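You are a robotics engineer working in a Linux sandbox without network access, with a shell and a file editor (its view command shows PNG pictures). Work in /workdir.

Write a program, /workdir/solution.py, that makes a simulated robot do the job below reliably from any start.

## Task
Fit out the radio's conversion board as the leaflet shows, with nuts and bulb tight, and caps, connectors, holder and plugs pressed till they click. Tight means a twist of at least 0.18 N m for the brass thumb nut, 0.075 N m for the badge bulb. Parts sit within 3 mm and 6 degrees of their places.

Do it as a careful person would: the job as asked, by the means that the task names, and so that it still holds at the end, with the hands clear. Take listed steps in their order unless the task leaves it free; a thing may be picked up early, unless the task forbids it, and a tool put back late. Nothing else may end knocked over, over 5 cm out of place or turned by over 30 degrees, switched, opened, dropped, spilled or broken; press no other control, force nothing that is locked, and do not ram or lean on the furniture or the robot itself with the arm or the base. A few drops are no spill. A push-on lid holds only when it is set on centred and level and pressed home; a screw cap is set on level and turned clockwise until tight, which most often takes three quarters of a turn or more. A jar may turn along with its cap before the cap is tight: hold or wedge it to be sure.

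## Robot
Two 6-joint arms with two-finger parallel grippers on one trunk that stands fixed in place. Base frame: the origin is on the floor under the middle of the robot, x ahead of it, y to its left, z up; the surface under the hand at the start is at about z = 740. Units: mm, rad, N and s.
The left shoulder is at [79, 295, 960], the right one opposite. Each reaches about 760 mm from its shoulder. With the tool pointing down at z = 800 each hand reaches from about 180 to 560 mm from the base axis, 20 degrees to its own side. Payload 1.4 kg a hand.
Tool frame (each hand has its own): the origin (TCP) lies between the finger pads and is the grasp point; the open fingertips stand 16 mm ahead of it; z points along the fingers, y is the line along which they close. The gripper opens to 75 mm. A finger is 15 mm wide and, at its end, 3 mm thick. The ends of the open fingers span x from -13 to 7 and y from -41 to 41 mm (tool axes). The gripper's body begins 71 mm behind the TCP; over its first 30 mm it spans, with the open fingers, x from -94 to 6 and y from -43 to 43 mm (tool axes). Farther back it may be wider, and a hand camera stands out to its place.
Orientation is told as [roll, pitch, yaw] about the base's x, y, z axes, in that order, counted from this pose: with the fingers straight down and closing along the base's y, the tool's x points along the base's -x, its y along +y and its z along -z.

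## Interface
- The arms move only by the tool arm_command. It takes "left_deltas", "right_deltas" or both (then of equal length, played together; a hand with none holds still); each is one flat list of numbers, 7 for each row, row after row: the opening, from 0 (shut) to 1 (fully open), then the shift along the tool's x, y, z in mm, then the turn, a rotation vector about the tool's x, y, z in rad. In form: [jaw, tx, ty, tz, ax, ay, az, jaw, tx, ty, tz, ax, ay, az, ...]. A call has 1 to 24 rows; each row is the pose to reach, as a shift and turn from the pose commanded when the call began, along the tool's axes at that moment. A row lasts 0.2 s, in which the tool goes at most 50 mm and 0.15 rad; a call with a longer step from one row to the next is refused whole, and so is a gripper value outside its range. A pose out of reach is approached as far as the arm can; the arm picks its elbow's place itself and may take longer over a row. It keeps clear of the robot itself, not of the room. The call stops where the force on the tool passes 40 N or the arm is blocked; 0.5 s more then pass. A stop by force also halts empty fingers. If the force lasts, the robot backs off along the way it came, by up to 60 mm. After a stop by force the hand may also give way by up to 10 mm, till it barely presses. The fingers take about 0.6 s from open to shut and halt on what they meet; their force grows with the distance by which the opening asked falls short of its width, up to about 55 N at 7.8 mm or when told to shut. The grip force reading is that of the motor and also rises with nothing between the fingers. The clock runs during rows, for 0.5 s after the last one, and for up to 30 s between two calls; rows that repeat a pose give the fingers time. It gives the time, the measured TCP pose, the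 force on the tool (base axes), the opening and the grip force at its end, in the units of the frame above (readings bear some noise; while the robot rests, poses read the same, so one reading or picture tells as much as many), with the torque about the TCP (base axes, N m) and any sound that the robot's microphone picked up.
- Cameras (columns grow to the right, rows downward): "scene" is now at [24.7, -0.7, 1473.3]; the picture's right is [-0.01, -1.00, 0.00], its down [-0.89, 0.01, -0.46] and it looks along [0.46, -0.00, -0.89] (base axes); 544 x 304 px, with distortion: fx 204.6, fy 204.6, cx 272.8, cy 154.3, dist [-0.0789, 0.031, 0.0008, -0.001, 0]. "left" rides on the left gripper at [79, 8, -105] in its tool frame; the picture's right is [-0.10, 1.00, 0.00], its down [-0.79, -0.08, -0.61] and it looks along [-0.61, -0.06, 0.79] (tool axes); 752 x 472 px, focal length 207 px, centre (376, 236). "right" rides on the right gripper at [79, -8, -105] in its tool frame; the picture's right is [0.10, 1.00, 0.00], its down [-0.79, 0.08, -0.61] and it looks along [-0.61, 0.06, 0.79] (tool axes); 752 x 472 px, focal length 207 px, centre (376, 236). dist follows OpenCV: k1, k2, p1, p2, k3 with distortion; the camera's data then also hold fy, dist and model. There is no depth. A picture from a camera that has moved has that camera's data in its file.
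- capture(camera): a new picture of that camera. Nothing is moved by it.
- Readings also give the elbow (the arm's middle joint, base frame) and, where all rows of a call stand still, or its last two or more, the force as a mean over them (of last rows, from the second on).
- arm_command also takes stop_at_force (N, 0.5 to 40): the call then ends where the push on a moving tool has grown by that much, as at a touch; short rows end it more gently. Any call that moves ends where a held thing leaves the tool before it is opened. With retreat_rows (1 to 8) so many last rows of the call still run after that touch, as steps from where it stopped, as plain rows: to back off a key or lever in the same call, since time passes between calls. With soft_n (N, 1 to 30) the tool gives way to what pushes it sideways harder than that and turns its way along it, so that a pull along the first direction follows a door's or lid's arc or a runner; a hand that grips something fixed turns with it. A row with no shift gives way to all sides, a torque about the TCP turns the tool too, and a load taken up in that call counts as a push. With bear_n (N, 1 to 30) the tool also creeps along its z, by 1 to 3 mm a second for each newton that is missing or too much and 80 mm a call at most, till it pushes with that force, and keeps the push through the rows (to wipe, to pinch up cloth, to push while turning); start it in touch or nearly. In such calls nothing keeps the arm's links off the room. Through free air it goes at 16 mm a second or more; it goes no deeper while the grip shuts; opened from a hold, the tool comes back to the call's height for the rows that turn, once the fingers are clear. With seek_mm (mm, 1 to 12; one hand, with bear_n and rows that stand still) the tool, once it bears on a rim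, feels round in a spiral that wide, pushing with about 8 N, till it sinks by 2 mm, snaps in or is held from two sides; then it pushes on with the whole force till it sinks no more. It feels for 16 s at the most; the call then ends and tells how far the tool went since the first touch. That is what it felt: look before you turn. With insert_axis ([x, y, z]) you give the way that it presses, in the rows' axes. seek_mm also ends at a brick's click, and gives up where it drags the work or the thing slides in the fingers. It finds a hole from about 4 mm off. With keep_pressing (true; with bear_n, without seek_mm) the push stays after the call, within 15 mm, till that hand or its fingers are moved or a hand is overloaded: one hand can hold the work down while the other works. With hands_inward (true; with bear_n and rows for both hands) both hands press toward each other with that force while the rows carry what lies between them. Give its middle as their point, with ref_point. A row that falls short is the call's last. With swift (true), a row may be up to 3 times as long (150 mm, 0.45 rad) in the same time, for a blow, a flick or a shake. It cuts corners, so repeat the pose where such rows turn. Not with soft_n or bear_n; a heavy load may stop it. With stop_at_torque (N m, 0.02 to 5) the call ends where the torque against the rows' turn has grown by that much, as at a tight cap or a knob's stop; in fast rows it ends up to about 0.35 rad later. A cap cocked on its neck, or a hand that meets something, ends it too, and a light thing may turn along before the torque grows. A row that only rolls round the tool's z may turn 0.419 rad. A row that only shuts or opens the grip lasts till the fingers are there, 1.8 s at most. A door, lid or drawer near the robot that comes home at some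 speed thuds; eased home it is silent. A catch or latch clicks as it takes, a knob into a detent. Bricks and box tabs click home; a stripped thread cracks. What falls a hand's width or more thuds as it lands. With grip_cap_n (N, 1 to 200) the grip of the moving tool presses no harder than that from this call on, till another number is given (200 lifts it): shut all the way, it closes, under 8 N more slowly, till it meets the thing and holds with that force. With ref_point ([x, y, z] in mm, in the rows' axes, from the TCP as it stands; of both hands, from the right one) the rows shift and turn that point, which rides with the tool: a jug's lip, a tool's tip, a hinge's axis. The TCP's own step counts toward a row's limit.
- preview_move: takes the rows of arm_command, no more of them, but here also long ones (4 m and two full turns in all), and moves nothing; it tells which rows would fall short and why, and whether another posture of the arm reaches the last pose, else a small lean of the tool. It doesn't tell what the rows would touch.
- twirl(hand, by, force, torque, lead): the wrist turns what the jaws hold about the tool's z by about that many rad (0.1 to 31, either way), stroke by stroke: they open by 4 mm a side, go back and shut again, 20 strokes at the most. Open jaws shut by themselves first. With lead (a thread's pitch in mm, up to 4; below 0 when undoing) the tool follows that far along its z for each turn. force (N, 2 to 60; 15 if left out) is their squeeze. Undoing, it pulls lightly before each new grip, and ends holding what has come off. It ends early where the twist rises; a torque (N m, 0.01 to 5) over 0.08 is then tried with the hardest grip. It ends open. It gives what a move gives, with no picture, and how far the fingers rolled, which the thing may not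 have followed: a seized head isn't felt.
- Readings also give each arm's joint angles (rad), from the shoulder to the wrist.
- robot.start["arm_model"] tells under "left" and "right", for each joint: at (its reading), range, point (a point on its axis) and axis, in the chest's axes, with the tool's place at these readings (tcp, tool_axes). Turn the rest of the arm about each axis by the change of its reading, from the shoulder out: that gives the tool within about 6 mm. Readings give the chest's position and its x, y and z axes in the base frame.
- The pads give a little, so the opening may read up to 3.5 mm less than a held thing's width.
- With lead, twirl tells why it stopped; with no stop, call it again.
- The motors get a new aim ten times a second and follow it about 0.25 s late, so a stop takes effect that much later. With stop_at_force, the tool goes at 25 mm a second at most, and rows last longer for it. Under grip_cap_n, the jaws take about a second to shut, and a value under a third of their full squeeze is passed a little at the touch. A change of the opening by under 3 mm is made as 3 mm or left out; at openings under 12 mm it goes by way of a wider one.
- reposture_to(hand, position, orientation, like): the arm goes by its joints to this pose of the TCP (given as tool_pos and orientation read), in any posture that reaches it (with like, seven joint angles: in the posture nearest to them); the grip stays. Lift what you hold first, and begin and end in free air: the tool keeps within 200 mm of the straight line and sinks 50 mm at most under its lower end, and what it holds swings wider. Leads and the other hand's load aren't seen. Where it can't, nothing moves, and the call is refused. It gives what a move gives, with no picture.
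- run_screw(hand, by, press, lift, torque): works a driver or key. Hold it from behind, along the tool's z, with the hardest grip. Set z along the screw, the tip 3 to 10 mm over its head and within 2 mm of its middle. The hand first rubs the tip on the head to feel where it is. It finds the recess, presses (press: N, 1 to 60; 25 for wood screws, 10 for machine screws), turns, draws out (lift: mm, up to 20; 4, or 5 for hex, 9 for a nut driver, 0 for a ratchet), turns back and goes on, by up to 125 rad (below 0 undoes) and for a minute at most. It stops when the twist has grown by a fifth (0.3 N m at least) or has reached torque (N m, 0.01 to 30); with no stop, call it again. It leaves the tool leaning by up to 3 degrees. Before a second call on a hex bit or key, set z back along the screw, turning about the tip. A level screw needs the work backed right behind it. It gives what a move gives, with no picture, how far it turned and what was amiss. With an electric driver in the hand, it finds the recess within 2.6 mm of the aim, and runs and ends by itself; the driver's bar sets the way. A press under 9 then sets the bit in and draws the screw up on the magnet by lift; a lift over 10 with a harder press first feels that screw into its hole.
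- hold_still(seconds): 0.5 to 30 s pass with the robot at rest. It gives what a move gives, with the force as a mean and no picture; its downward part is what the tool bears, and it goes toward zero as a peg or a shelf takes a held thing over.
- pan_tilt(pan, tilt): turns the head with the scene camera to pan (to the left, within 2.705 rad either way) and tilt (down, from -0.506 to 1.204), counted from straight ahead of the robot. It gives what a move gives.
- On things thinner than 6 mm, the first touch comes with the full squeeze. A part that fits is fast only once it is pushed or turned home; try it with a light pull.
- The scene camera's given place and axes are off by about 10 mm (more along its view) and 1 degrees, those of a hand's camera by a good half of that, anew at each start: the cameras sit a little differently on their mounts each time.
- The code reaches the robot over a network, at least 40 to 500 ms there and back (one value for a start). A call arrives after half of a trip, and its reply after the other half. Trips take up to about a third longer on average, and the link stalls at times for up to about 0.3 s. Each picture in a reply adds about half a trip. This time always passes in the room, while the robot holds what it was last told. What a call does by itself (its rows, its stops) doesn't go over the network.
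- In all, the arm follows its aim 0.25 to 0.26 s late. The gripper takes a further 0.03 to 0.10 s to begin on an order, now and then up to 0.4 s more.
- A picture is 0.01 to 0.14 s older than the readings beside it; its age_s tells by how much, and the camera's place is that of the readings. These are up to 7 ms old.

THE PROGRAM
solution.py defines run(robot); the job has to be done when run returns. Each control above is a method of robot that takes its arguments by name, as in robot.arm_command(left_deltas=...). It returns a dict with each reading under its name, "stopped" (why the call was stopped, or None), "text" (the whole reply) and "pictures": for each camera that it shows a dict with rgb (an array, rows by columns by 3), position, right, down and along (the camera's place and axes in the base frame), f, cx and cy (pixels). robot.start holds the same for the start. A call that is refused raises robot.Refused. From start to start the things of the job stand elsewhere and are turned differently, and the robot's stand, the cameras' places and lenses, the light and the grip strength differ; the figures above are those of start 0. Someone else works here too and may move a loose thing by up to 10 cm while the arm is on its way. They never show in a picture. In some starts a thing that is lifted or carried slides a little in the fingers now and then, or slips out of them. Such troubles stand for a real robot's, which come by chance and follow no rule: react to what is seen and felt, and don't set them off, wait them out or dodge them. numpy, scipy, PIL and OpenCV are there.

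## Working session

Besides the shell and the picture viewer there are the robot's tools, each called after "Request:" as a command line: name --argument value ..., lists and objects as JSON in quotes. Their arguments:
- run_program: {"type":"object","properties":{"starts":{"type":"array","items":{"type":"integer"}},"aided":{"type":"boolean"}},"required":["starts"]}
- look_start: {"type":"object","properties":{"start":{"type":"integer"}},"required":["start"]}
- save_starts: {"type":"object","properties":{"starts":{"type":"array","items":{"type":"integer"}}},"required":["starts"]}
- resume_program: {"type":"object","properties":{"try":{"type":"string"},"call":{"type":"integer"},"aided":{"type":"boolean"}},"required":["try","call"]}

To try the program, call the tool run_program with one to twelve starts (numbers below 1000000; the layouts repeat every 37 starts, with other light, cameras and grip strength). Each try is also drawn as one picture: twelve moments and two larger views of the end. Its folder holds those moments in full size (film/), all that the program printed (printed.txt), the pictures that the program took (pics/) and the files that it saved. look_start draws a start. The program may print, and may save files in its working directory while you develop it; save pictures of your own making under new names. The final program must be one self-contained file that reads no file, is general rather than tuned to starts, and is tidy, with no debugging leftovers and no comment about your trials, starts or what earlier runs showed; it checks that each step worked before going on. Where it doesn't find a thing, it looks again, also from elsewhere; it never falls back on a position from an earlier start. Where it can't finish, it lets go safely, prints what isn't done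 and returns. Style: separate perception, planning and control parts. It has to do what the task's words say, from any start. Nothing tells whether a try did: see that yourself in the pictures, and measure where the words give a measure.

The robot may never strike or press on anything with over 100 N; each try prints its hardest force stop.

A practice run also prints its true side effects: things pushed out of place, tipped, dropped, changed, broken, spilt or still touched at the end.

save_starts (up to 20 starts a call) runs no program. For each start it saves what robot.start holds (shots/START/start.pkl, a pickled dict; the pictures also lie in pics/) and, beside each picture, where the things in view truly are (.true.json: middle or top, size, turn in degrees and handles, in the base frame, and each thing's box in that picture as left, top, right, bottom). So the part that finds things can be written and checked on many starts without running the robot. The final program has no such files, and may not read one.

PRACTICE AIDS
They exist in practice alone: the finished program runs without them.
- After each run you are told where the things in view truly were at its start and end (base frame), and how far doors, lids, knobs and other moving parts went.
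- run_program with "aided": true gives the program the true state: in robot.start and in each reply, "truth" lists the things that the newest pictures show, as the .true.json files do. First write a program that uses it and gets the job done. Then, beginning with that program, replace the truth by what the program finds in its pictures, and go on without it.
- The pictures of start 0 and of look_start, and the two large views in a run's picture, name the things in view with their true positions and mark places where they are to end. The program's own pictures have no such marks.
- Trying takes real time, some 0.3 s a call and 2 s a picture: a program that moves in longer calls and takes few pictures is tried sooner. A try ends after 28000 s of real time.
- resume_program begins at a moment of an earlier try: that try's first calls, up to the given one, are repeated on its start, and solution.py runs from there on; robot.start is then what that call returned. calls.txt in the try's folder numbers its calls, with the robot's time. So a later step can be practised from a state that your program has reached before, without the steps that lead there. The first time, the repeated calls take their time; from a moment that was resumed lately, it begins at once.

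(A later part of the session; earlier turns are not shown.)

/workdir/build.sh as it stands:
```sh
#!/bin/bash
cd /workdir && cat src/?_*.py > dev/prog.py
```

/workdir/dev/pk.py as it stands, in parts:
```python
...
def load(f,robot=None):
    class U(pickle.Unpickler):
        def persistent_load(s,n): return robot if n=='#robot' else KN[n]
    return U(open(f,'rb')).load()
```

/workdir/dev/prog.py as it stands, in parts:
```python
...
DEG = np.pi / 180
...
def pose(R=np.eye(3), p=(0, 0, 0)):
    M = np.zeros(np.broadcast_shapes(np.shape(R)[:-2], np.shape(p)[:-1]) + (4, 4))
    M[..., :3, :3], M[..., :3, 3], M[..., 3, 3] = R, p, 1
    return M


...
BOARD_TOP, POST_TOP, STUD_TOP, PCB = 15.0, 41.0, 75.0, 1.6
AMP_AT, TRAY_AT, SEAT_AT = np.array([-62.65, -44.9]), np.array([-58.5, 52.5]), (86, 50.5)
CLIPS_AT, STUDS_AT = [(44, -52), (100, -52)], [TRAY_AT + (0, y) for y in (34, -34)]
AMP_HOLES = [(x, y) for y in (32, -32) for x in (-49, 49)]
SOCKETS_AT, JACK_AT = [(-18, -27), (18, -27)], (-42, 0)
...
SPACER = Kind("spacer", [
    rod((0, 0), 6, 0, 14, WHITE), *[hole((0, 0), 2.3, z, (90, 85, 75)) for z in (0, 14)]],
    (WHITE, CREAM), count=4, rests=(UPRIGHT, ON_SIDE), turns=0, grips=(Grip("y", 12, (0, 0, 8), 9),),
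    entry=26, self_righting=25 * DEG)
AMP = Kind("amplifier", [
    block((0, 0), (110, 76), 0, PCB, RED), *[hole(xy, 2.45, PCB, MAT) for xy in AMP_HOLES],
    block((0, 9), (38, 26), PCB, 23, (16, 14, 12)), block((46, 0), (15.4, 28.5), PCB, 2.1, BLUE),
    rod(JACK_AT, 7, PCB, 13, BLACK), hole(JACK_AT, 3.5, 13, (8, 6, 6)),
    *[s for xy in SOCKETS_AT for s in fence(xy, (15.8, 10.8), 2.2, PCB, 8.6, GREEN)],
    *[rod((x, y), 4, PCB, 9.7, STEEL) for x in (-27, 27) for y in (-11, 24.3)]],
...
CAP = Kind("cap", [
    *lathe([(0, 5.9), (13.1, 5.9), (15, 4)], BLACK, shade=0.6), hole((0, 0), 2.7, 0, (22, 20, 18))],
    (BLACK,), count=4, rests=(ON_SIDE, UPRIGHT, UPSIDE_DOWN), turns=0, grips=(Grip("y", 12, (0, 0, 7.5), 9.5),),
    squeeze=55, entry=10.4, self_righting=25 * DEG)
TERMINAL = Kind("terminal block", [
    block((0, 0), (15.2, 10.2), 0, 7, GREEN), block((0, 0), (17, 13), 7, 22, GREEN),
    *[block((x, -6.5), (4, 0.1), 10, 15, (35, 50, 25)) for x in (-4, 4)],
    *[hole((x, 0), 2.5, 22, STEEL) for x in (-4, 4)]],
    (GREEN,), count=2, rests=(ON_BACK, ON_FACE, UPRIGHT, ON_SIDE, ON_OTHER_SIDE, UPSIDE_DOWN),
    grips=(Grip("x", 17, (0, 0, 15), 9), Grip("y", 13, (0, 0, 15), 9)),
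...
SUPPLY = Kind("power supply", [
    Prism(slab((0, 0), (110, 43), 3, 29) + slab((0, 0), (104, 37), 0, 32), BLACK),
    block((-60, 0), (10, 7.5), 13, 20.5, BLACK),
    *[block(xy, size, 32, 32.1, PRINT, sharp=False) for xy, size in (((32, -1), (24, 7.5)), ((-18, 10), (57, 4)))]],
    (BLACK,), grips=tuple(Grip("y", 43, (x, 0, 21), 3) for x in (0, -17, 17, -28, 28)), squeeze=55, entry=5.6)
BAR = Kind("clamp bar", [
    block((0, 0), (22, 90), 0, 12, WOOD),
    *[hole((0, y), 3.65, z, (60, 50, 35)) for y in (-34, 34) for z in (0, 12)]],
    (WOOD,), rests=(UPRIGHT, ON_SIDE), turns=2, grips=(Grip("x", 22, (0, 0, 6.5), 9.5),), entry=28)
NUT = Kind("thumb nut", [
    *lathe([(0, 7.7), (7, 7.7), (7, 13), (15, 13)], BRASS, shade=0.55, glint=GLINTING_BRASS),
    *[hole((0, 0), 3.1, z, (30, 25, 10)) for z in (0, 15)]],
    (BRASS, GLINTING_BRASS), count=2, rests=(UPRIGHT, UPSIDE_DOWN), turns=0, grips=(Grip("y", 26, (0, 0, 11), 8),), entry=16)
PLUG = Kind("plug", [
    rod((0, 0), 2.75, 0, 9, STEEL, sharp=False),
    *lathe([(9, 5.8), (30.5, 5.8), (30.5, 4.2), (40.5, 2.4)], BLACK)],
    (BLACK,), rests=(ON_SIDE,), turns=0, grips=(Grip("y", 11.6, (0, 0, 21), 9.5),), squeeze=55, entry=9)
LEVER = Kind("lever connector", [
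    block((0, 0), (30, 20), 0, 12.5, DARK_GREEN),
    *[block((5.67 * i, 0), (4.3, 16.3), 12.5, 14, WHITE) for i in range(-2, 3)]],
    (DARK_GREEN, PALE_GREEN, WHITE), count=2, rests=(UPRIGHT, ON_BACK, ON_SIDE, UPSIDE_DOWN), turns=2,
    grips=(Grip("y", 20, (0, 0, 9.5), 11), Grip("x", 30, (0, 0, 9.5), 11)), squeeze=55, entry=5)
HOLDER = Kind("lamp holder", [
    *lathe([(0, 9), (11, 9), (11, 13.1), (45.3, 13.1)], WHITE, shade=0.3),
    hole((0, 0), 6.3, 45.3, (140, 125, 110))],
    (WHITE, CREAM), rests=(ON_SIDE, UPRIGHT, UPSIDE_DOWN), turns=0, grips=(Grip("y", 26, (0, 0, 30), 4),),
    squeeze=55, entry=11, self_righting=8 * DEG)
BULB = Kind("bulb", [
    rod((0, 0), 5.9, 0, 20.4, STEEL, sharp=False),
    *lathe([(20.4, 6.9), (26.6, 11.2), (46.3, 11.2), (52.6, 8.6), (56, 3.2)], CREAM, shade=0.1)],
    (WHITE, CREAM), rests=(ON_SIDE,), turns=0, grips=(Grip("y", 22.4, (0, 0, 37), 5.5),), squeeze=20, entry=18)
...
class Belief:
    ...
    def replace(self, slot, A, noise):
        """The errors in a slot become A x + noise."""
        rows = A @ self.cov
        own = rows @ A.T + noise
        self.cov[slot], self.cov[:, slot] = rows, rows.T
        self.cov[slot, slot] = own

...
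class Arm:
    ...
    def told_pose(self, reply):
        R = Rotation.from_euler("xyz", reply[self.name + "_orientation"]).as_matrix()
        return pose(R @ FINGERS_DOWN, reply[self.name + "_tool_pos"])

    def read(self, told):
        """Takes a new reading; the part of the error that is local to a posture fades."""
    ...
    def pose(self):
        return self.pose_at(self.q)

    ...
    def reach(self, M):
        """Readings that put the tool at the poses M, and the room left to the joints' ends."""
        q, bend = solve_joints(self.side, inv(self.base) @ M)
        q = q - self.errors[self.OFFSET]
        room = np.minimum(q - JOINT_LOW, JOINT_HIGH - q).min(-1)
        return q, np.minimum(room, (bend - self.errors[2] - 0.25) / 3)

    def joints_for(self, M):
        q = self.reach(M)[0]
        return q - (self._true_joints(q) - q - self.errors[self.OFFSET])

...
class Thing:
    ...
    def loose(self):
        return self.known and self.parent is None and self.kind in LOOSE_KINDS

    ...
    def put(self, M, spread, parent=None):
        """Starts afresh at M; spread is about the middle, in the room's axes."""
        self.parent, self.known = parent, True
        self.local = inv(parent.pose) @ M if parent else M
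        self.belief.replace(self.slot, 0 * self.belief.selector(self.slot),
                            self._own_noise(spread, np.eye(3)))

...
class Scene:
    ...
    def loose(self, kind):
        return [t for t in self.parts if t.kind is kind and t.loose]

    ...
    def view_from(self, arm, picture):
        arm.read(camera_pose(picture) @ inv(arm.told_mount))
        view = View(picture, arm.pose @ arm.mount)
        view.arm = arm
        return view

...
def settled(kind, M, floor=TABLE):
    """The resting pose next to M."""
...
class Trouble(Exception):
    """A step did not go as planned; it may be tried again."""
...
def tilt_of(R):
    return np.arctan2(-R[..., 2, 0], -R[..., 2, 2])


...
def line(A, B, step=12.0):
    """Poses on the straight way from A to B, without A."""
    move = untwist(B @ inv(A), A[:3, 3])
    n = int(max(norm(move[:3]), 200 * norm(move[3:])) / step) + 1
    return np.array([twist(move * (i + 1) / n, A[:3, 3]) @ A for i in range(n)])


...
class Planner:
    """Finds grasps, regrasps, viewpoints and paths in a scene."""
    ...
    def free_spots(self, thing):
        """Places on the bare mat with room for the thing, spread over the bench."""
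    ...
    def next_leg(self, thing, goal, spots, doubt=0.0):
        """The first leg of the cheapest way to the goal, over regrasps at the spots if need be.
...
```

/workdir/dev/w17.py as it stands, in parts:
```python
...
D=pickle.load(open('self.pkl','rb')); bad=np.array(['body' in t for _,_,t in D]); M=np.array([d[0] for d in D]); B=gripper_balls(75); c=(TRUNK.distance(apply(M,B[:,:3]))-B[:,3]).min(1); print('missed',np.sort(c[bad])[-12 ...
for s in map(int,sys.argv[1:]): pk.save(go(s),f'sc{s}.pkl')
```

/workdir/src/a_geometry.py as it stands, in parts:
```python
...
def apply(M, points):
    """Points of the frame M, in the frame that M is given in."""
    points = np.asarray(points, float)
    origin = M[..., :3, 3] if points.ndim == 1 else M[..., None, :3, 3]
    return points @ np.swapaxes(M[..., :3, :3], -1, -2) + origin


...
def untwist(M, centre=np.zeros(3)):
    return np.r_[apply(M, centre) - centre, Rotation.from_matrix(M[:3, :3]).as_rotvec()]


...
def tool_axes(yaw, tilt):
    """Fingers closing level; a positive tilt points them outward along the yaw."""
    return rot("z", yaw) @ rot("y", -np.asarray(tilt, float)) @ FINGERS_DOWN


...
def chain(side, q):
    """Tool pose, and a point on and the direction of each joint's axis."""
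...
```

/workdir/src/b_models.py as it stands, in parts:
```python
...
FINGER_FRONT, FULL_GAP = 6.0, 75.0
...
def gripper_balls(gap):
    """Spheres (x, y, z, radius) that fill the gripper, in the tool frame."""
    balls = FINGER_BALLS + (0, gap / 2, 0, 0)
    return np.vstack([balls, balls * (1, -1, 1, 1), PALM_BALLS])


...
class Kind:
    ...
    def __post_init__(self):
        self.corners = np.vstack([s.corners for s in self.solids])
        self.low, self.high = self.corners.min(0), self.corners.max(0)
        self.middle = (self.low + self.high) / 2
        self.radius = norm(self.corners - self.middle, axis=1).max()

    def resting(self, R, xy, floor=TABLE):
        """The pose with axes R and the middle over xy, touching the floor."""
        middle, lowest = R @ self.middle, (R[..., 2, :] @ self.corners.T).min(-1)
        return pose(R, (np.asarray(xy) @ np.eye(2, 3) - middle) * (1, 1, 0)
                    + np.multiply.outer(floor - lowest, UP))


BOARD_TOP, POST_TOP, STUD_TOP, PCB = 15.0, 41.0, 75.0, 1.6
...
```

```bash
cd /workdir && cat src/e_scene.py; cat solution.py; cat dev/pk.py; cat dev/u4.py; cat dev/u2.py | head -30; ls dev
```

```text
class Scene:
    """Everything that is known about the bench, kept up to date from the hand cameras."""
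    CELL = 5.0
    CELLS = np.stack(np.meshgrid(np.arange(130, 850, CELL), np.arange(-720, 720, CELL), indexing="ij"), -1)
    AT_REST = np.array([20, 20, 0.2, 0.6 * DEG, 0.6 * DEG, 20 * DEG])

    def __init__(self, start):
        self.belief = Belief()
        self.arms = {name: Arm(self.belief, name, start) for name in ("left", "right")}
        self.board, self.leaflet = Thing(self.belief, BOARD), Thing(self.belief, LEAFLET)
        self.parts = []
        self.mat = np.zeros(self.CELLS.shape[:2], bool)

    @property
    def things(self):
        return [t for t in (self.board, self.leaflet, *self.parts) if t.known]

    def loose(self, kind):
        return [t for t in self.parts if t.kind is kind and t.loose]

    def missing(self):
        return [k for k in LOOSE_KINDS if sum(t.kind is k for t in self.things) < k.count]

    def spare(self, kind):
        """A thing of that kind that stands for nothing yet."""
        thing = next((t for t in self.parts if t.kind is kind and not t.known), None)
        if thing is None:
            thing = Thing(self.belief, kind)
            self.parts.append(thing)
        return thing

    def overview(self, picture):
        """Places board and leaflet roughly from the head camera; tells whether both were seen."""
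        view = View(picture, camera_pose(picture))
        (board_score, board), (leaflet_score, leaflet) = find_board(view), find_leaflet(view)
        if board_score > 0.5 and leaflet_score > 0.35:
            self.board.put(board, [15, 15, 0.05, 1e-4, 1e-4, 2.5 * DEG])
            self.leaflet.put(leaflet, [7, 12, 0.05, 1e-4, 1e-4, 2 * DEG], self.board)
            self.leaflet.hand_to(None)
        return self.board.known

    def view_from(self, arm, picture):
        arm.read(camera_pose(picture) @ inv(arm.told_mount))
        view = View(picture, arm.pose @ arm.mount)
        view.arm = arm
        return view

    def bodies_around(self, view, but=()):
        """The grippers and all things in the picture, bar some."""
        bodies = [b for arm in self.arms.values() if arm not in but
                  for b in gripper_bodies(arm.pose, arm.gap)]
        return bodies + [t.body for t in self.things if t not in but and self.in_view(view, t)]

    @staticmethod
    def in_view(view, thing):
        middle = thing.middle
        return view.shows(view.project(middle), -thing.kind.radius / view.pixel_size(middle))

    def floor_under(self, point):
        x, y, _ = apply(inv(self.board.pose), point)
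        return TABLE + BOARD_TOP * (abs(x) < BOARD.high[0] and abs(y) < BOARD.high[1])

    # ---- following what is known

    def measure(self, view, thing, start=None, reach=16):
        """Fits a thing to the picture; gives the fit and a function that adopts it."""
        middle, noise = thing.middle, picture_noise(view, thing)
        A = adjoint(pose(p=-middle)) @ (thing.jacobian() - view.arm.jacobian(camera=True))
        spread = self.belief.spread(A) + noise
        family = [thing] + [t for t in self.things if t.rides_on(thing)]
        others = self.bodies_around(view, family + [view.arm] * (thing.kind is OPEN_FINGERS))
        reach = min(search_reach(view, middle, thing.kind.radius, spread), reach)
        move = np.zeros(6) if start is None else untwist(start @ inv(thing.pose), middle)
        fit = fit_model(view, [t.body for t in family], others, middle, spread, reach, move)

        def adopt():
            self.belief.update(A, fit.H, fit.g, noise)
            view.camera = view.arm.pose @ view.arm.mount

        return fit, adopt

    def track(self, view, thing, start=None, share=0.5, reach=16):
        """True if the thing is about where it was believed, False if not, None if unseen."""
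        if not self.in_view(view, thing):
            return None
        fit, adopt = self.measure(view, thing, start, reach)
        if fit is None or fit.count < min(0.5 * thing.kind.radius + 6, 60):
            return None
        if fit.share < share or fit.surprise > 50:
            return False
        adopt()
        return True

    def track_board(self, view):
        """Follows the board, and searches the whole picture where it is not found."""
        found = self.track(view, self.board, share=0.55)
        if found is not False:
            return found
        M = find_board(view)[1]
        if M[:3, 0] @ self.board.pose[:3, 0] < 0:
            M = M @ pose(rot("z", np.pi))
        for slack in (0, 4, 40):
            before = self.belief.cov.copy()
            self.board.loosen([slack, slack, 0, 0, 0, min(slack, 15) * DEG])
            if self.track(view, self.board, M, 0.6) or self.track(view, self.board, share=0.6):
                return True
            self.belief.cov = before
        return False

    def track_fingers(self, view):
        """The wide open fingers tell how the camera sits on its gripper."""
        fingers = self.spare(OPEN_FINGERS)
        fingers.put(view.arm.pose, np.full(6, 1e-4), view.arm)
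        found = self.track(view, fingers, share=0.6)
        fingers.known = False
        return found

    # ---- finding what is not

    def survey(self, view, grain=1.9):
        """Follows, forgets and finds the loose things that show in pixels finer than `grain`."""
        self.track_board(view)
        self.track(view, self.leaflet, share=0.45)
        doubted = []
        for thing in sorted(self.parts, key=lambda t: -t.kind.radius):
            if thing.loose and view.pixel_size(thing.middle) < grain:
                tracked, pixel = self.track(view, thing), view.pixel_size(thing.middle)
                colours = self._colours_at(view, thing)
                if colours is not None and (not tracked or pixel < 0.8 * thing.grain):
                    doubted.append((thing, tracked or colours > 0.4 and pixel > 0.9 * thing.grain))
        for thing, _ in doubted:
            thing.known = False
        strange = unlike_mat(view.log)
        found = self._search(view, strange, grain)
        for thing, plausible in doubted:
            twin = next((f for f in found if overlap(f[:2], (thing.kind, thing.pose))), None)
            if twin is None:
                thing.known = bool(plausible)
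            elif twin[0] is thing.kind and (view.pixel_size(thing.middle) < 1.1 * thing.grain or not plausible):
                self._settle(view, thing, twin[1])
                found = [f for f in found if f is not twin]
            elif plausible and view.pixel_size(thing.middle) > thing.grain:
                thing.known = True
                found = [f for f in found if f is not twin]
        for kind, M in found:
            self._settle(view, self.spare(kind), M)
        self._chart_mat(view, strange)

    def _settle(self, view, thing, M):
        thing.put(M, self.AT_REST)
        thing.grain = view.pixel_size(thing.middle)
        thing.known = bool(self.track(view, thing, reach=5))

    def _colours_at(self, view, thing):
        """The share of the thing's place that shows its colours; None unless in plain sight."""
        own = silhouette(view, [thing.body], 0)
        sight = norm(thing.middle - view.eye)
        nearer = [b for b in self.bodies_around(view, [thing, self.board, self.leaflet])
                  if norm(b[1][:3, 3] - view.eye) < sight + 20]
        seen = own & ~silhouette(view, nearer, 2)
        if seen.sum() < max(0.75 * own.sum(), 25) or not view.shows(view.project(thing.middle), 15):
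            return None
        return np.mean(np.min([mismatch(view.log[seen], c) for c in thing.kind.palette], axis=0) < 0.8)

    def _search(self, view, strange, grain):
        """Kinds and poses that explain the patches of colour which no known thing covers."""
        found, wanted = [], self.missing()
        known = [(t.kind, t.pose) for t in self.parts if t.loose]
        bodies = self.bodies_around(view)
        slab = silhouette(view, [(BOARD.solids[:1], self.board.pose)], 2)
        fittings = [(BOARD.solids[1:], M) if solids is BOARD.solids else (solids, M) for solids, M in bodies]
        hidden = silhouette(view, fittings, 2)
        strange = np.where(slab, np.minimum(strange, mismatch(view.log, MDF)), strange)
        for palette in dict.fromkeys(kind.palette for kind in LOOSE_KINDS):
            unlike = np.min([mismatch(view.log, colour) for colour in palette], axis=0)
            for tolerance in (0.9, 0.25):
                for blob in blobs((unlike < tolerance) & (unlike < strange) & ~hidden):
                    spot = view.on_level(blob.mean(0), TABLE + 10)
                    floor = self.floor_under(view.on_level(blob.mean(0), TABLE + BOARD_TOP + 6))
                    kinds = [k for k in LOOSE_KINDS if k.palette == palette and (floor == TABLE or k in wanted)]
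                    plain = view.pixel_size(spot) < grain and self._on_bench(spot) and view.shows(blob, 2).all()
                    match = plain and recognise(view, kinds, blob, hidden, floor, bodies)
                    if match and not any(overlap(match, other) for other in found + known):
                        found.append(match)
                        bodies.append((match[0].solids, match[1]))
                        hidden = hidden | silhouette(view, bodies[-1:], 2)
        return found

    def _on_bench(self, spot):
        x, y = spot[:2] - self.board.pose[:2, 3]
        return -290 < x < 250 and -545 < y < 480

    def _chart_mat(self, view, strange):
        points = np.dstack([self.CELLS, np.full(self.mat.shape, TABLE)])
        uv = view.project(points)
        seen = view.shows(uv) & (norm(points - view.eye, axis=-1) < 2 * (view.eye[2] - TABLE))
        u, v = uv[seen].astype(int).T
        bare = cv2.dilate(strange, np.ones((3, 3), "u1"))[v, u] < 0.95
        self.mat[seen] = np.where(silhouette(view, self.bodies_around(view), 4)[v, u], self.mat[seen], bare)


def recognise(view, kinds, blob, hidden, floor, others):
    """Tries the ways in which the kinds could make this blob; gives the best kind and pose."""
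    tried, matches = [], []

    def attempt(kind, M, share):
        if any(k is kind and angle_between(kind, M, N) < 35 * DEG for k, N in tried):
            return
        tried.append((kind, M))
        middle, slack = apply(M, kind.middle), 2.5 + 0.06 * kind.radius
        spread = np.diag(np.square([slack, slack, 1, 1 * DEG, 1 * DEG, 12 * DEG]))
        fit = fit_model(view, [(kind.solids, M)], others, middle, spread,
                        min(search_reach(view, middle, kind.radius, spread), 12))
        if fit and fit.count >= 14 and fit.share > share:
            matches.append((kind, twist(fit.move, middle) @ M))

    def best():
        points = np.vstack([apply(M, kind.corners) for kind, M in matches])
        return min(matches, key=lambda m: shading_error(view, (m[0].solids, m[1]), others, points))

    guesses = [(score, kind, M) for kind in kinds for score, M in guess_poses(view, kind, blob, hidden, floor)]
    guesses.sort(key=lambda guess: -guess[0])
    for score, kind, M in guesses:
        if score > max(0.45, guesses[0][0] - 0.17) and len(tried) < 8:
            attempt(kind, M, 0.52)
    if not matches:
        return None
    kind, M = best()
    tried, matches = [(kind, M)], [(kind, M)]
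    for turn in (np.pi, np.pi / 2, -np.pi / 2)[:3 if kind.radius < 16 else 1]:
        attempt(kind, twist(np.r_[0, 0, 0, turn * UP], apply(M, kind.middle)) @ M, 0.4)
    M = best()[1]
    rest = settled(kind, M, floor)
    seen, middle = apply(M, kind.middle), apply(rest, kind.middle)
    return kind, shifted(rest, view.on_level(view.project(seen), middle[2]) - middle)


def overlap(a, b):
    """Whether two things, each a kind and a pose, lie in the same place."""
    def inside(kind, M, other, N):
        point = apply(inv(N) @ M, kind.middle)
        return ((point > other.low - 3) & (point < other.high + 3)).all()
    return inside(*a, *b) or inside(*b, *a)


def angle_between(kind, M, N):
    """The least turn that makes a thing at M look as it would at N."""
    R = M[:3, :3].T @ N[:3, :3]
    if not kind.turns:
        return np.arccos(np.clip(R[2, 2], -1, 1))
    same = rot("z", np.arange(kind.turns) * 2 * np.pi / kind.turns)
    return Rotation.from_matrix(R @ same).magnitude().min()


def settled(kind, M, floor=TABLE):
    """The resting pose next to M."""
    up = M[2, :3]
    if not kind.turns and abs(up[2]) < 0.7:
        R = rot("z", np.arctan2(M[1, 2], M[0, 2])) @ ON_SIDE
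    else:
        k = abs(up).argmax()
        R = Rotation.align_vectors(UP, M[:3, k] * np.sign(up[k]))[0].as_matrix() @ M[:3, :3]
    return kind.resting(R, apply(M, kind.middle)[:2], floor)


import sys,pickle,os; sys.path.insert(0,'/workdir/dev')
from prog import *
def run(robot):
    rng=np.random.default_rng(int(os.getcwd().split('start')[-1])); out=[]
    def go(h,s,M):
        robot.reposture_to(hand=h,position=M[:3,3].tolist(),orientation=Rotation.from_matrix(M[:3,:3]@FINGERS_DOWN).as_euler('xyz').tolist(),like=np.insert(solve_joints(s,M)[0],2,0).tolist())
    go('right',-1,pose(tool_axes(-.7,0),[270,-480,1000])); H=pose(tool_axes(-.3,0),[380,230,960]); go('left',1,H); q0=solve_joints(1,H)[0]
    while len(out)<220:
        M=pose(tool_axes(rng.uniform(-3.2,3.2),rng.uniform(-.6,.9)),[rng.uniform(150,340),rng.uniform(-150,520),rng.choice([757,757,880])])
        q,b=solve_joints(1,M)
        if b<.3 or (q<JOINT_LOW+.05).any() or (q>JOINT_HIGH-.05).any(): continue
        d=[]
        for t in np.linspace(0,1,7)[1:]:
            D=inv(H)@chain(1,q0+t*(q-q0))[0]; d+=[1.,*D[:3,3],*Rotation.from_matrix(D[:3,:3]).as_rotvec()]
        try: r=robot.preview_move(left_deltas=[float(x) for x in d]); txt=r['text']
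        except robot.Refused as e: txt='REFUSED '+str(e)
        out.append((M,q,txt))
    pickle.dump(out,open('data.pkl','wb'))
import pickle,prog
KN={v.name:v for v in vars(prog).values() if isinstance(v,prog.Kind)}
class P(pickle.Pickler):
    def persistent_id(s,o): return o.name if isinstance(o,prog.Kind) else '#robot' if getattr(type(o),'IS_ROBOT',0) else None
def save(o,f):
    with open(f,'wb') as h: P(h).dump(o)
def load(f,robot=None):
    class U(pickle.Unpickler):
        def persistent_load(s,n): return robot if n=='#robot' else KN[n]
    return U(open(f,'rb')).load()
from u2 import *
def show(sc,v,things=None):
    im=gam((np.exp(v.log)-20).clip(0,255).astype('u1')[...,::-1],.8).copy(); im=cv2.resize(im,None,fx=2,fy=2,interpolation=cv2.INTER_CUBIC)
    for t in things or sc.things:
        if not sc.in_view(v,t): continue
        e=Edges(v,[t.body]+sc.bodies_around(v,[t]),2)
        if e.count:
            y,q=e.peaks(np.zeros(e.count),1.)
            for p,yy,qq in zip(e.uv,y,q): cv2.circle(im,tuple(np.round((p*2-.5)*16).astype(int)),13,(0,255,0) if qq>.35 and abs(yy)<.9 else (0,0,255),-1,cv2.LINE_AA,4)
    return im[::-1,::-1]
NAMES={'module':AMP,'spacer':SPACER,'supply':SUPPLY,'bar':BAR,'cap':CAP,'block':TERMINAL,'nut':NUT,'connector':LEVER,'holder':HOLDER}
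def go(s,vb=False):
    st,p,out=pickle.load(open(f'../runs/009_start{s}/data.pkl','rb')); sc=Scene(st); print(s,sc.overview(p),end=' '); t0=time.time(); ims=[]; n={'left':0,'right':0}; F=''; L=''
    for d in out:
        v=sc.view_from(sc.arms[d['h']],d['p']); old={t:(t.middle,t.grain) for t in sc.parts if t.known}
        if n[d['h']]<3: f=sc.track_fingers(v); n[d['h']]+=bool(f); F+=str(f)[0]
        if d['tag'].startswith('board'): print(str(sc.track_board(v))[0],end=''); continue
        sc.survey(v); L+=str(sc.track(v,sc.leaflet,share=.45))[0]
        for t in sc.parts:
            if vb and t.known and (t not in old or old[t][1]!=t.grain): print('\n  ',d['tag'],'=' if t in old else '+',t.kind.name,t.middle.round(),round(t.grain,1),t.pose[:3,2].round(1),end='')
            if t in old and not t.known and vb: print('\n  ',d['tag'],'lost',t.kind.name,old[t][0].round(),end='')
        if vb and d['tag']==vb: ims.append(show(sc,v))
    T=truth(s); b=[t for t in T if 'board' in t['name']][0]; off=sc.board.pose[:2,3]-b['centre'][:2]
    print(' fingers',F,'leaflet',L,'time',round(time.time()-t0,1),'missing',[k.name for k in sc.missing()],'extra',[(t.kind.name,t.middle.round().tolist(),round(t.grain,1)) for t in sc.things if len(sc.loose(t.kind))>t.kind.count])
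    for t in T:
        k=NAMES.get(t['name'].split()[-1])
        if not k: continue
        c=sorted(sc.loose(k),key=lambda x:norm(x.middle[:2]-off-t['centre'][:2]))
        if not c or norm(c[0].middle[:2]-off-t['centre'][:2])>12: print('   NOT FOUND',t['name'],t['centre']); continue
        rest={CAP:ON_SIDE,TERMINAL:ON_BACK}.get(k,UPRIGHT); a=angle_between(k,c[0].pose,pose(rot('z',(t['yaw']+180*(rest is not UPRIGHT))*DEG)@rest))/DEG
        if a>8 and k is not HOLDER: print('   ANGLE',t['name'],t['centre'],round(a),c[0].pose[2,:3].round(1),round(c[0].grain,2))
    if vb: cv2.imwrite('../v/a.png',grid(ims,1))
    return sc
if __name__=='__main__':
    if sys.argv[-1].isdigit():
        for s in sys.argv[1:]: go(int(s))
    else: go(int(sys.argv[1]),sys.argv[2])
from prog import *
import pickle,time,json,glob,sys
from vw import grid,gam
np.set_printoptions(precision=2,suppress=True,linewidth=170)
def truth(s):
    T={}
    for f in glob.glob(f'../shots/{s}/pics/*.true.json'):
        t=json.load(open(f)); t=t if isinstance(t,list) else t['things']
        for x in t: T[(x['name'],tuple(x['centre']))]=x
    return list(T.values())
def calib(s,verbose=False,BOARD=BOARD):
    st,p,out=pickle.load(open(f'../runs/009_start{s}/data.pkl','rb')); bel=Belief(); arms={h:Arm(bel,h,st) for h in ('left','right')}
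    b=Thing(bel,BOARD); b.put(find_board(View(p,camera_pose(p)))[1],[15,15,.05,1e-4,1e-4,.04]); res=[]
    for d in out:
        a=arms[d['h']]; a.read(camera_pose(d['p'])@inv(a.told_mount)); v=View(d['p'],a.pose@a.mount); t=time.time()
        A=adjoint(pose(p=-b.middle))@(b.jacobian()-a.jacobian(True)); N=picture_noise(v,b)
        f=fit_model(v,[b.body],gripper_bodies(a.pose,a.gap),b.middle,bel.spread(A)+N)
        if f and f.share>.5 and f.surprise<60: bel.update(A,f.H,f.g,N)
        if verbose: print(d['h'],d['tag'],f and (f.count,round(f.share,2),round(f.surprise,1),f.move*[1,1,1,57,57,57]),round(time.time()-t,2))
        res.append(f and f'{f.share:.2f}/{f.surprise:.0f}'); v.camera=a.pose@a.mount; d['v']=v; d['tool']=a.pose; d['B']=b.pose
    if not verbose: print(s,*res)
    return out,arms,b
if __name__=='__main__':
    calib(0,True); R={}
    for s in (0,1,3,4,6,9,12,14,17,18):
        out,arms,b=calib(s); print('   ',b.pose[:2,3]-[t for t in truth(s) if 'board' in t['name']][0]['centre'][:2])
        for a in arms.values(): e=a.errors; print('   ',e[:6]/DEG,e[6:9],e[9:12]/DEG,e[12:15],e[15:20]/DEG)
        R[s]=[dict(tag=d['tag'],h=d['h'],C=d['v'].camera,tool=d['tool'],B=d['B']) for d in out]
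    pickle.dump(R,open('cal9.pkl','wb'))
__pycache__
b1.pkl
b2.pkl
board0.pkl
cal9.pkl
caps.pkl
dims.py
fing.pkl
kin.py
obs0.pkl
pk.py
prog.py
sc0.pkl
sc1.pkl
sc12.pkl
sc14.pkl
sc17.pkl
sc18.pkl
sc3.pkl
sc4.pkl
sc6.pkl
sc9.pkl
self.pkl
t1.py
t10.py
t11.py
t12.py
t13.py
t14.py
t15.py
t2.py
t3.py
t4.py
t5.py
t6.py
t7.py
t8.py
t9.py
u1.py
u2.py
u3.py
u4.py
u5.py
vis.py
vw.py
w1.py
w10.py
w11.py
w12.py
w13.py
w14.py
w15.py
w16.py
w17.py
w2.py
w3.py
w4.py
w5.py
w6.py
w7.py
w8.py
w9.py
```

View /workdir/start0/pics/000_scene.png

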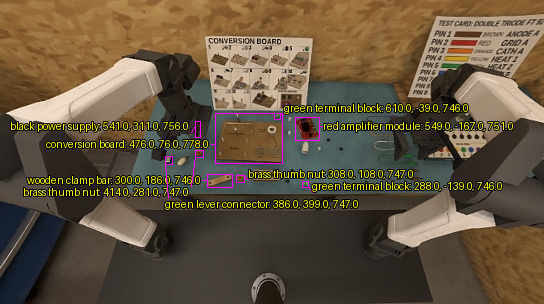

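```bash
cd /workdir && ./build.sh && cd dev && cat > p1.py <<'EOF'
import sys,time,pk
from prog import *
np.set_printoptions(precision=2,suppress=True,linewidth=170)
def places(sc):
    amp=sc.loose(AMP)[0]; b=sc.board; hold=sc.loose(HOLDER)[0]
    P=[(SPACER,b,(*(AMP_AT+xy),15)) for xy in AMP_HOLES]+[(AMP,b,(*AMP_AT,29))]+[(CAP,amp,(*xy,PCB)) for xy in AMP_HOLES]
    P+=[(TERMINAL,amp,(*xy,PCB)) for xy in SOCKETS_AT]+[(SUPPLY,b,(*TRAY_AT,15)),(BAR,b,(*TRAY_AT,47))]+[(NUT,b,(*xy,59)) for xy in STUDS_AT]
    P+=[(PLUG,amp,(*JACK_AT,4))]+[(LEVER,b,(*xy,15)) for xy in CLIPS_AT]+[(HOLDER,b,(*SEAT_AT,16)),(BULB,hold,(0,0,27))]
    return P
def desc(T): return f'yaw {np.arctan2(-T[0,1],T[1,1])/DEG:.0f} tilt {tilt_of(T)/DEG:.0f}'
for s in sys.argv[1:]:
    sc=pk.load(f'sc{s}.pkl'); pl=Planner(sc); print('start',s,sc.board.pose[:2,3])
    for kind,parent,at in places(sc):
        goal=parent.pose@pose(p=at); th=sc.loose(kind)[0]; txt=''; t0=time.time()
        for n in range(5):
            try: leg=pl.next_leg(th,goal,pl.free_spots(th))
            except Trouble as e: txt+=' TROUBLE'; th.put(goal,np.ones(6)*.01,parent); break
            txt+=f' | {leg.arm.name[0]} c{leg.cost:.1f} [{desc(leg.start@leg.grasp)}]->[{desc(leg.end@leg.grasp)}]'
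            if leg.final: th.put(leg.end,np.ones(6)*.01,parent); break
            txt+=f' @{leg.end[:2,3].round()} z{leg.end[2,2]:.2f}'
            th.put(settled(kind,leg.end),np.ones(6)*.01)
        print(f'  {kind.name[:8]:8s} {time.time()-t0:.1f}s',txt)
EOF
OMP_NUM_THREADS=1 OPENBLAS_NUM_THREADS=1 python p1.py 0 2>&1 | tail -30
```

```text
start 0 [477.97  87.  ]
  spacer   1.4s  | l c1.8 [yaw -45 tilt 30]->[yaw -17 tilt 30]
  spacer   1.0s  | r c1.7 [yaw 45 tilt 25]->[yaw 43 tilt 25]
  spacer   1.1s  | l c1.7 [yaw 105 tilt -20]->[yaw -122 tilt -20]
  spacer   1.6s  | r c1.4 [yaw 105 tilt 0]->[yaw 163 tilt -0]
  amplifie 0.4s  | r c1.6 [yaw 106 tilt 35]->[yaw -2 tilt 35]
  cap      10.1s  | r c2.8 [yaw 77 tilt 40]->[yaw 105 tilt -40] @[275. -39.] z0.98 | l c1.3 [yaw -120 tilt 0]->[yaw 88 tilt -0]
  cap      10.9s  | r c2.9 [yaw 70 tilt -30]->[yaw 45 tilt 50] @[349. 214.] z0.98 | l c1.3 [yaw -105 tilt 0]->[yaw 73 tilt -0]
  cap      1.5s  | l c2.3 [yaw -151 tilt 40]->[yaw 103 tilt -50]
  cap      1.7s  | r c2.3 [yaw 50 tilt -30]->[yaw 28 tilt 60]
  terminal 0.3s  | r c2.1 [yaw 86 tilt -30]->[yaw -2 tilt 60]
  terminal 4.6s  | l c2.9 [yaw -38 tilt 40]->[yaw 120 tilt -45] @[300. 361.] z1.00 | l c1.3 [yaw -60 tilt -0]->[yaw -2 tilt 0]
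  power su 0.4s  | l c1.6 [yaw 32 tilt 25]->[yaw -92 tilt 25]
  clamp ba 0.1s  | l c1.6 [yaw -69 tilt 15]->[yaw -2 tilt 15]
  thumb nu 1.0s  | l c1.3 [yaw -45 tilt 25]->[yaw -2 tilt 25]
  thumb nu 2.0s  | l c1.1 [yaw -119 tilt 10]->[yaw -2 tilt 10]
  plug     5.7s  | l c2.7 [yaw -8 tilt 10]->[yaw -75 tilt 10] @[295. 380.] z0.00 | l c1.7 [yaw -75 tilt -40]->[yaw 13 tilt 50]
  lever co 0.3s  | l c1.6 [yaw 1 tilt 0]->[yaw -92 tilt 0]
  lever co 3.6s  | l c2.8 [yaw 30 tilt 40]->[yaw -45 tilt 40] @[ 365. -140.] z1.00 | r c1.6 [yaw 45 tilt -0]->[yaw 88 tilt -0]
  lamp hol 0.5s  | l c1.5 [yaw -10 tilt 50]->[yaw -152 tilt -40]
  bulb     0.5s  | l c1.5 [yaw -31 tilt 50]->[yaw -152 tilt -40]
```

```bash
cd /workdir && cat > src/g_control.py <<'EOF'
# ======================================================================================
# Control: one hand
# ======================================================================================

class Hand:
    """Drives one arm so that its true tool, not its command, goes where it is sent."""
    LAG = np.array([1.2, 5.0, 5.0, 5.0, 2.8, 3.0]) * 1e-3       # by which friction holds each joint back
    STIFFNESS = np.array([370, 370, 370, 16, 16, 16]) * 1e3     # N mm / rad
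    ROW_SHIFT, ROW_TURN, ROWS = 42.0, 0.125, 22

    def __init__(self, robot, scene, arm):
        self.robot, self.scene, self.arm = robot, scene, arm
        self.aim, self.way = chain(arm.side, arm.q)[0], np.zeros(6)
        self.jaw, self.held, self.parked = 1.0, None, False
        self.force, self.moment, self.sounds = np.zeros(3), np.zeros(3), ""

    @property
    def balls(self):
        own = gripper_balls(self.arm.gap)
        if self.held is None:
            return own
        points = apply(self.held.local, self.held.kind.hull)
        return np.vstack([own, np.c_[points, np.zeros(len(points))]])

    def look(self):
        name = self.arm.name
        return self.scene.view_from(self.arm, self.robot.capture(camera=name)["pictures"][name])

    def _send(self, aims, **options):
        arm, rows = self.arm, []
        for aim in aims:
            rows += [self.jaw, *untwist(inv(self.aim) @ aim)]
        try:
            reply = self.robot.arm_command(**{arm.name + "_deltas": list(map(float, rows))}, **options)
        except self.robot.Refused as refusal:
            raise Trouble(f"move refused: {refusal}")
        arm.read(arm.told_pose(reply))
        arm.gap, self.aim, self.parked = reply[arm.name + "_finger_gap"], aims[-1], False
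        self.force = np.array(reply.get(arm.name + "_mean force", reply[arm.name + "_force"]))
        self.moment, self.sounds = np.array(reply[arm.name + "_moment"]), reply["text"]
        if reply["stopped"]:
            self._sync()
            raise Trouble(f"move stopped: {reply['stopped']}")

    def _sync(self):
        """In free air the command lies ahead of each joint by its lag."""
        self.aim = chain(self.arm.side, self.arm.q + self.way * self.LAG)[0]

    def _aim_for(self, q, before, load=0.0):
        self.way = np.where(abs(q - before) > 4e-4, np.sign(q - before), self.way)
        return chain(self.arm.side, q + self.way * self.LAG + load / self.STIFFNESS)[0]

    def follow(self, readings, pace=1.0, free=True):
        """Runs through joint readings, easing in and out."""
        readings = np.array([self.arm.q, *readings])
        tools = np.array([chain(self.arm.side, q)[0] for q in readings])
        steps = np.array([untwist(D) for D in inv(tools[:-1]) @ tools[1:]])
        rows = np.maximum(norm(steps[:, :3], axis=1) / self.ROW_SHIFT, norm(steps[:, 3:], axis=1) / self.ROW_TURN)
        along = np.r_[0, np.cumsum(np.maximum(rows, abs(np.diff(readings, axis=0)).max(1) / 0.2) + 1e-6)] / pace
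        speeds = np.ones(int(along[-1] + 2.3) if along[-1] > 0.3 else 1)
        speeds[[0, -1]] = 0.5, 0.2
        at = np.cumsum(speeds) / speeds.sum() * along[-1]
        route = np.array([np.interp(at, along, joint) for joint in readings.T]).T
        for part in np.array_split(route, len(route) // (self.ROWS + 1) + 1):
            self._send([self._aim_for(q, before) for q, before in zip(part, [self.arm.q, *part])])
        if free:
            self._sync()

    def glide(self, target, pace=0.5, free=True):
        """Takes the tool straight to the target."""
        if self.arm.reach(target)[1] < 0:
            raise Trouble("out of reach")
        self.follow([self.arm.joints_for(M) for M in line(self.arm.pose, target)], pace, free)

    def settle(self, target, point=(0, 0, 0), tolerance=0.25):
        """Creeps up on the target till a point of the tool frame is within the tolerance."""
        for _ in range(6):
            miss = untwist(target @ inv(self.arm.pose), apply(self.arm.pose, point))
            if norm(miss[:3] * (1, 1, 0.5)) < tolerance and norm(miss[3:]) < 0.4 * DEG:
                break
            self.glide(target)

    def push(self, target, forces, point):
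        """Aims for the target and pushes down at a point of the tool frame, a row for each force."""
        q = self.arm.joints_for(target)
        tool, points, axes = chain(self.arm.side, q)
        lever = (np.cross(apply(tool, point) - points, -UP) * axes).sum(1)
        self._send([self._aim_for(q, q - 1e-3 * np.sign(lever), force * lever) for force in forces])

    def open(self, gap):
        self.jaw = min(gap / FULL_GAP, 1.0)
        self._send([self.aim], grip_cap_n=200)

    def close(self, force):
        self.jaw = 0.0
        self._send([self.aim] * 2, grip_cap_n=force)

    @property
    def parking(self):
        return pose(tool_axes(0.7 * self.arm.side, 0), (270, 480 * self.arm.side, 1000))


EOF
python - <<'EOF'
import re
s=open('/workdir/src/b_models.py').read()
s=s.replace("""        self.radius = norm(self.corners - self.middle, axis=1).max()

    def resting""","""        self.radius = norm(self.corners - self.middle, axis=1).max()

    @property
    def hull(self):
        \"\"\"Points that fill its bounding box.\"\"\"
        ticks = [np.linspace(a, b, int((b - a) / 16) + 2) for a, b in zip(self.low, self.high)]
        return np.stack(np.meshgrid(*ticks), -1).reshape(-1, 3)

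    def resting""")
open('/workdir/src/b_models.py','w').write(s)
EOF
ls runs; cat runs/009_start0/calls.txt | head -8; python - <<'EOF'
import pickle
st,p,out=pickle.load(open('/workdir/runs/009_start0/data.pkl','rb'))
print({k:v for k,v in out[3]['r'].items() if k not in('pictures',)})
print({k:v for k,v in out[3]['p'].items() if k!='rgb'})
print([d['tag'] for d in out])
EOF
```

```text
002_start1
003_start0
004_start0
005_start0
006_start0
007_start0
008_start0
009_start0
009_start1
009_start12
009_start14
009_start17
009_start18
009_start3
009_start4
009_start6
009_start9
010_start0
010_start1
010_start3
1 1.4 s reposture_to
2 2.5 s reposture_to
3 3.8 s pan_tilt
4 4.0 s capture
5 5.8 s reposture_to
6 6.0 s capture
7 7.4 s reposture_to
8 7.6 s capture
{'stopped': None, 'text': 'clock: 11.3\nleft_tool_pos: [392.8, 124.4, 868.4]\nleft_orientation: [-0.002, -0.597, -0.489]\nleft_force: [3.6, -2.0, -0.8]\nleft_moment: [0.0, 0.08, -0.04]\nleft_finger_gap: 74.9\nleft_grip_force: 0.0\nleft_joint angles: [0.483, 0.155, 0.0, 2.19, 0.199, 1.566, -0.003]\nleft_elbow: [114.0, 271.9, 1220.9]\nright_tool_pos: [269.6, -481.4, 1000.2]\nright_orientation: [-0.004, -0.003, -0.698]\nright_force: [-0.9, 1.0, -1.0]\nright_moment: [-0.01, 0.0, 0.0]\nright_finger_gap: 74.9\nright_grip_force: 0.0\nright_joint angles: [-0.709, 0.187, 0.0, 1.541, 1.412, 1.574, -0.01]\nright_elbow: [112.0, -345.1, 1219.0]\nchest position: [0.1, -0.1, 959.9]\nchest axes: [[1.0, 0.0, 0.0], [0.0, 1.0, 0.0], [0.0, 0.0, 1.0]]\nhead pan, tilt: [-0.002, 1.0]', 'clock': 11.3, 'left_tool_pos': [392.8, 124.4, 868.4], 'left_orientation': [-0.002, -0.597, -0.489], 'left_force': [3.6, -2.0, -0.8], 'left_moment': [0.0, 0.08, -0.04], 'left_finger_gap': 74.9, 'left_grip_force': 0.0, 'left_joint angles': [0.483, 0.155, 0.0, 2.19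, 0.199, 1.566, -0.003], 'left_elbow': [114.0, 271.9, 1220.9], 'right_tool_pos': [269.6, -481.4, 1000.2], 'right_orientation': [-0.004, -0.003, -0.698], 'right_force': [-0.9, 1.0, -1.0], 'right_moment': [-0.01, 0.0, 0.0], 'right_finger_gap': 74.9, 'right_grip_force': 0.0, 'right_joint angles': [-0.709, 0.187, 0.0, 1.541, 1.412, 1.574, -0.01], 'right_elbow': [112.0, -345.1, 1219.0], 'chest position': [0.1, -0.1, 959.9], 'chest axes': [[1.0, 0.0, 0.0], [0.0, 1.0, 0.0], [0.0, 0.0, 1.0]], 'head pan, tilt': [-0.002, 1.0]}
{'position': array([286.7, 190.5, 909.7]), 'right': array([0.5383, 0.8412, 0.0531]), 'down': array([ 0.2368, -0.2114,  0.9483]), 'along': array([ 0.8088, -0.4978, -0.3129]), 'f': 207.4, 'cx': 376.0, 'cy': 236.0, 'age_s': 0.045}
['board0', 'board1', 'board2', 'board3', 'survey0', 'survey1', 'survey2', 'survey3', 'close0', 'close1', 'board0', 'board3', 'survey0', 'survey1', 'survey2', 'survey3', 'close0', 'close1']
```

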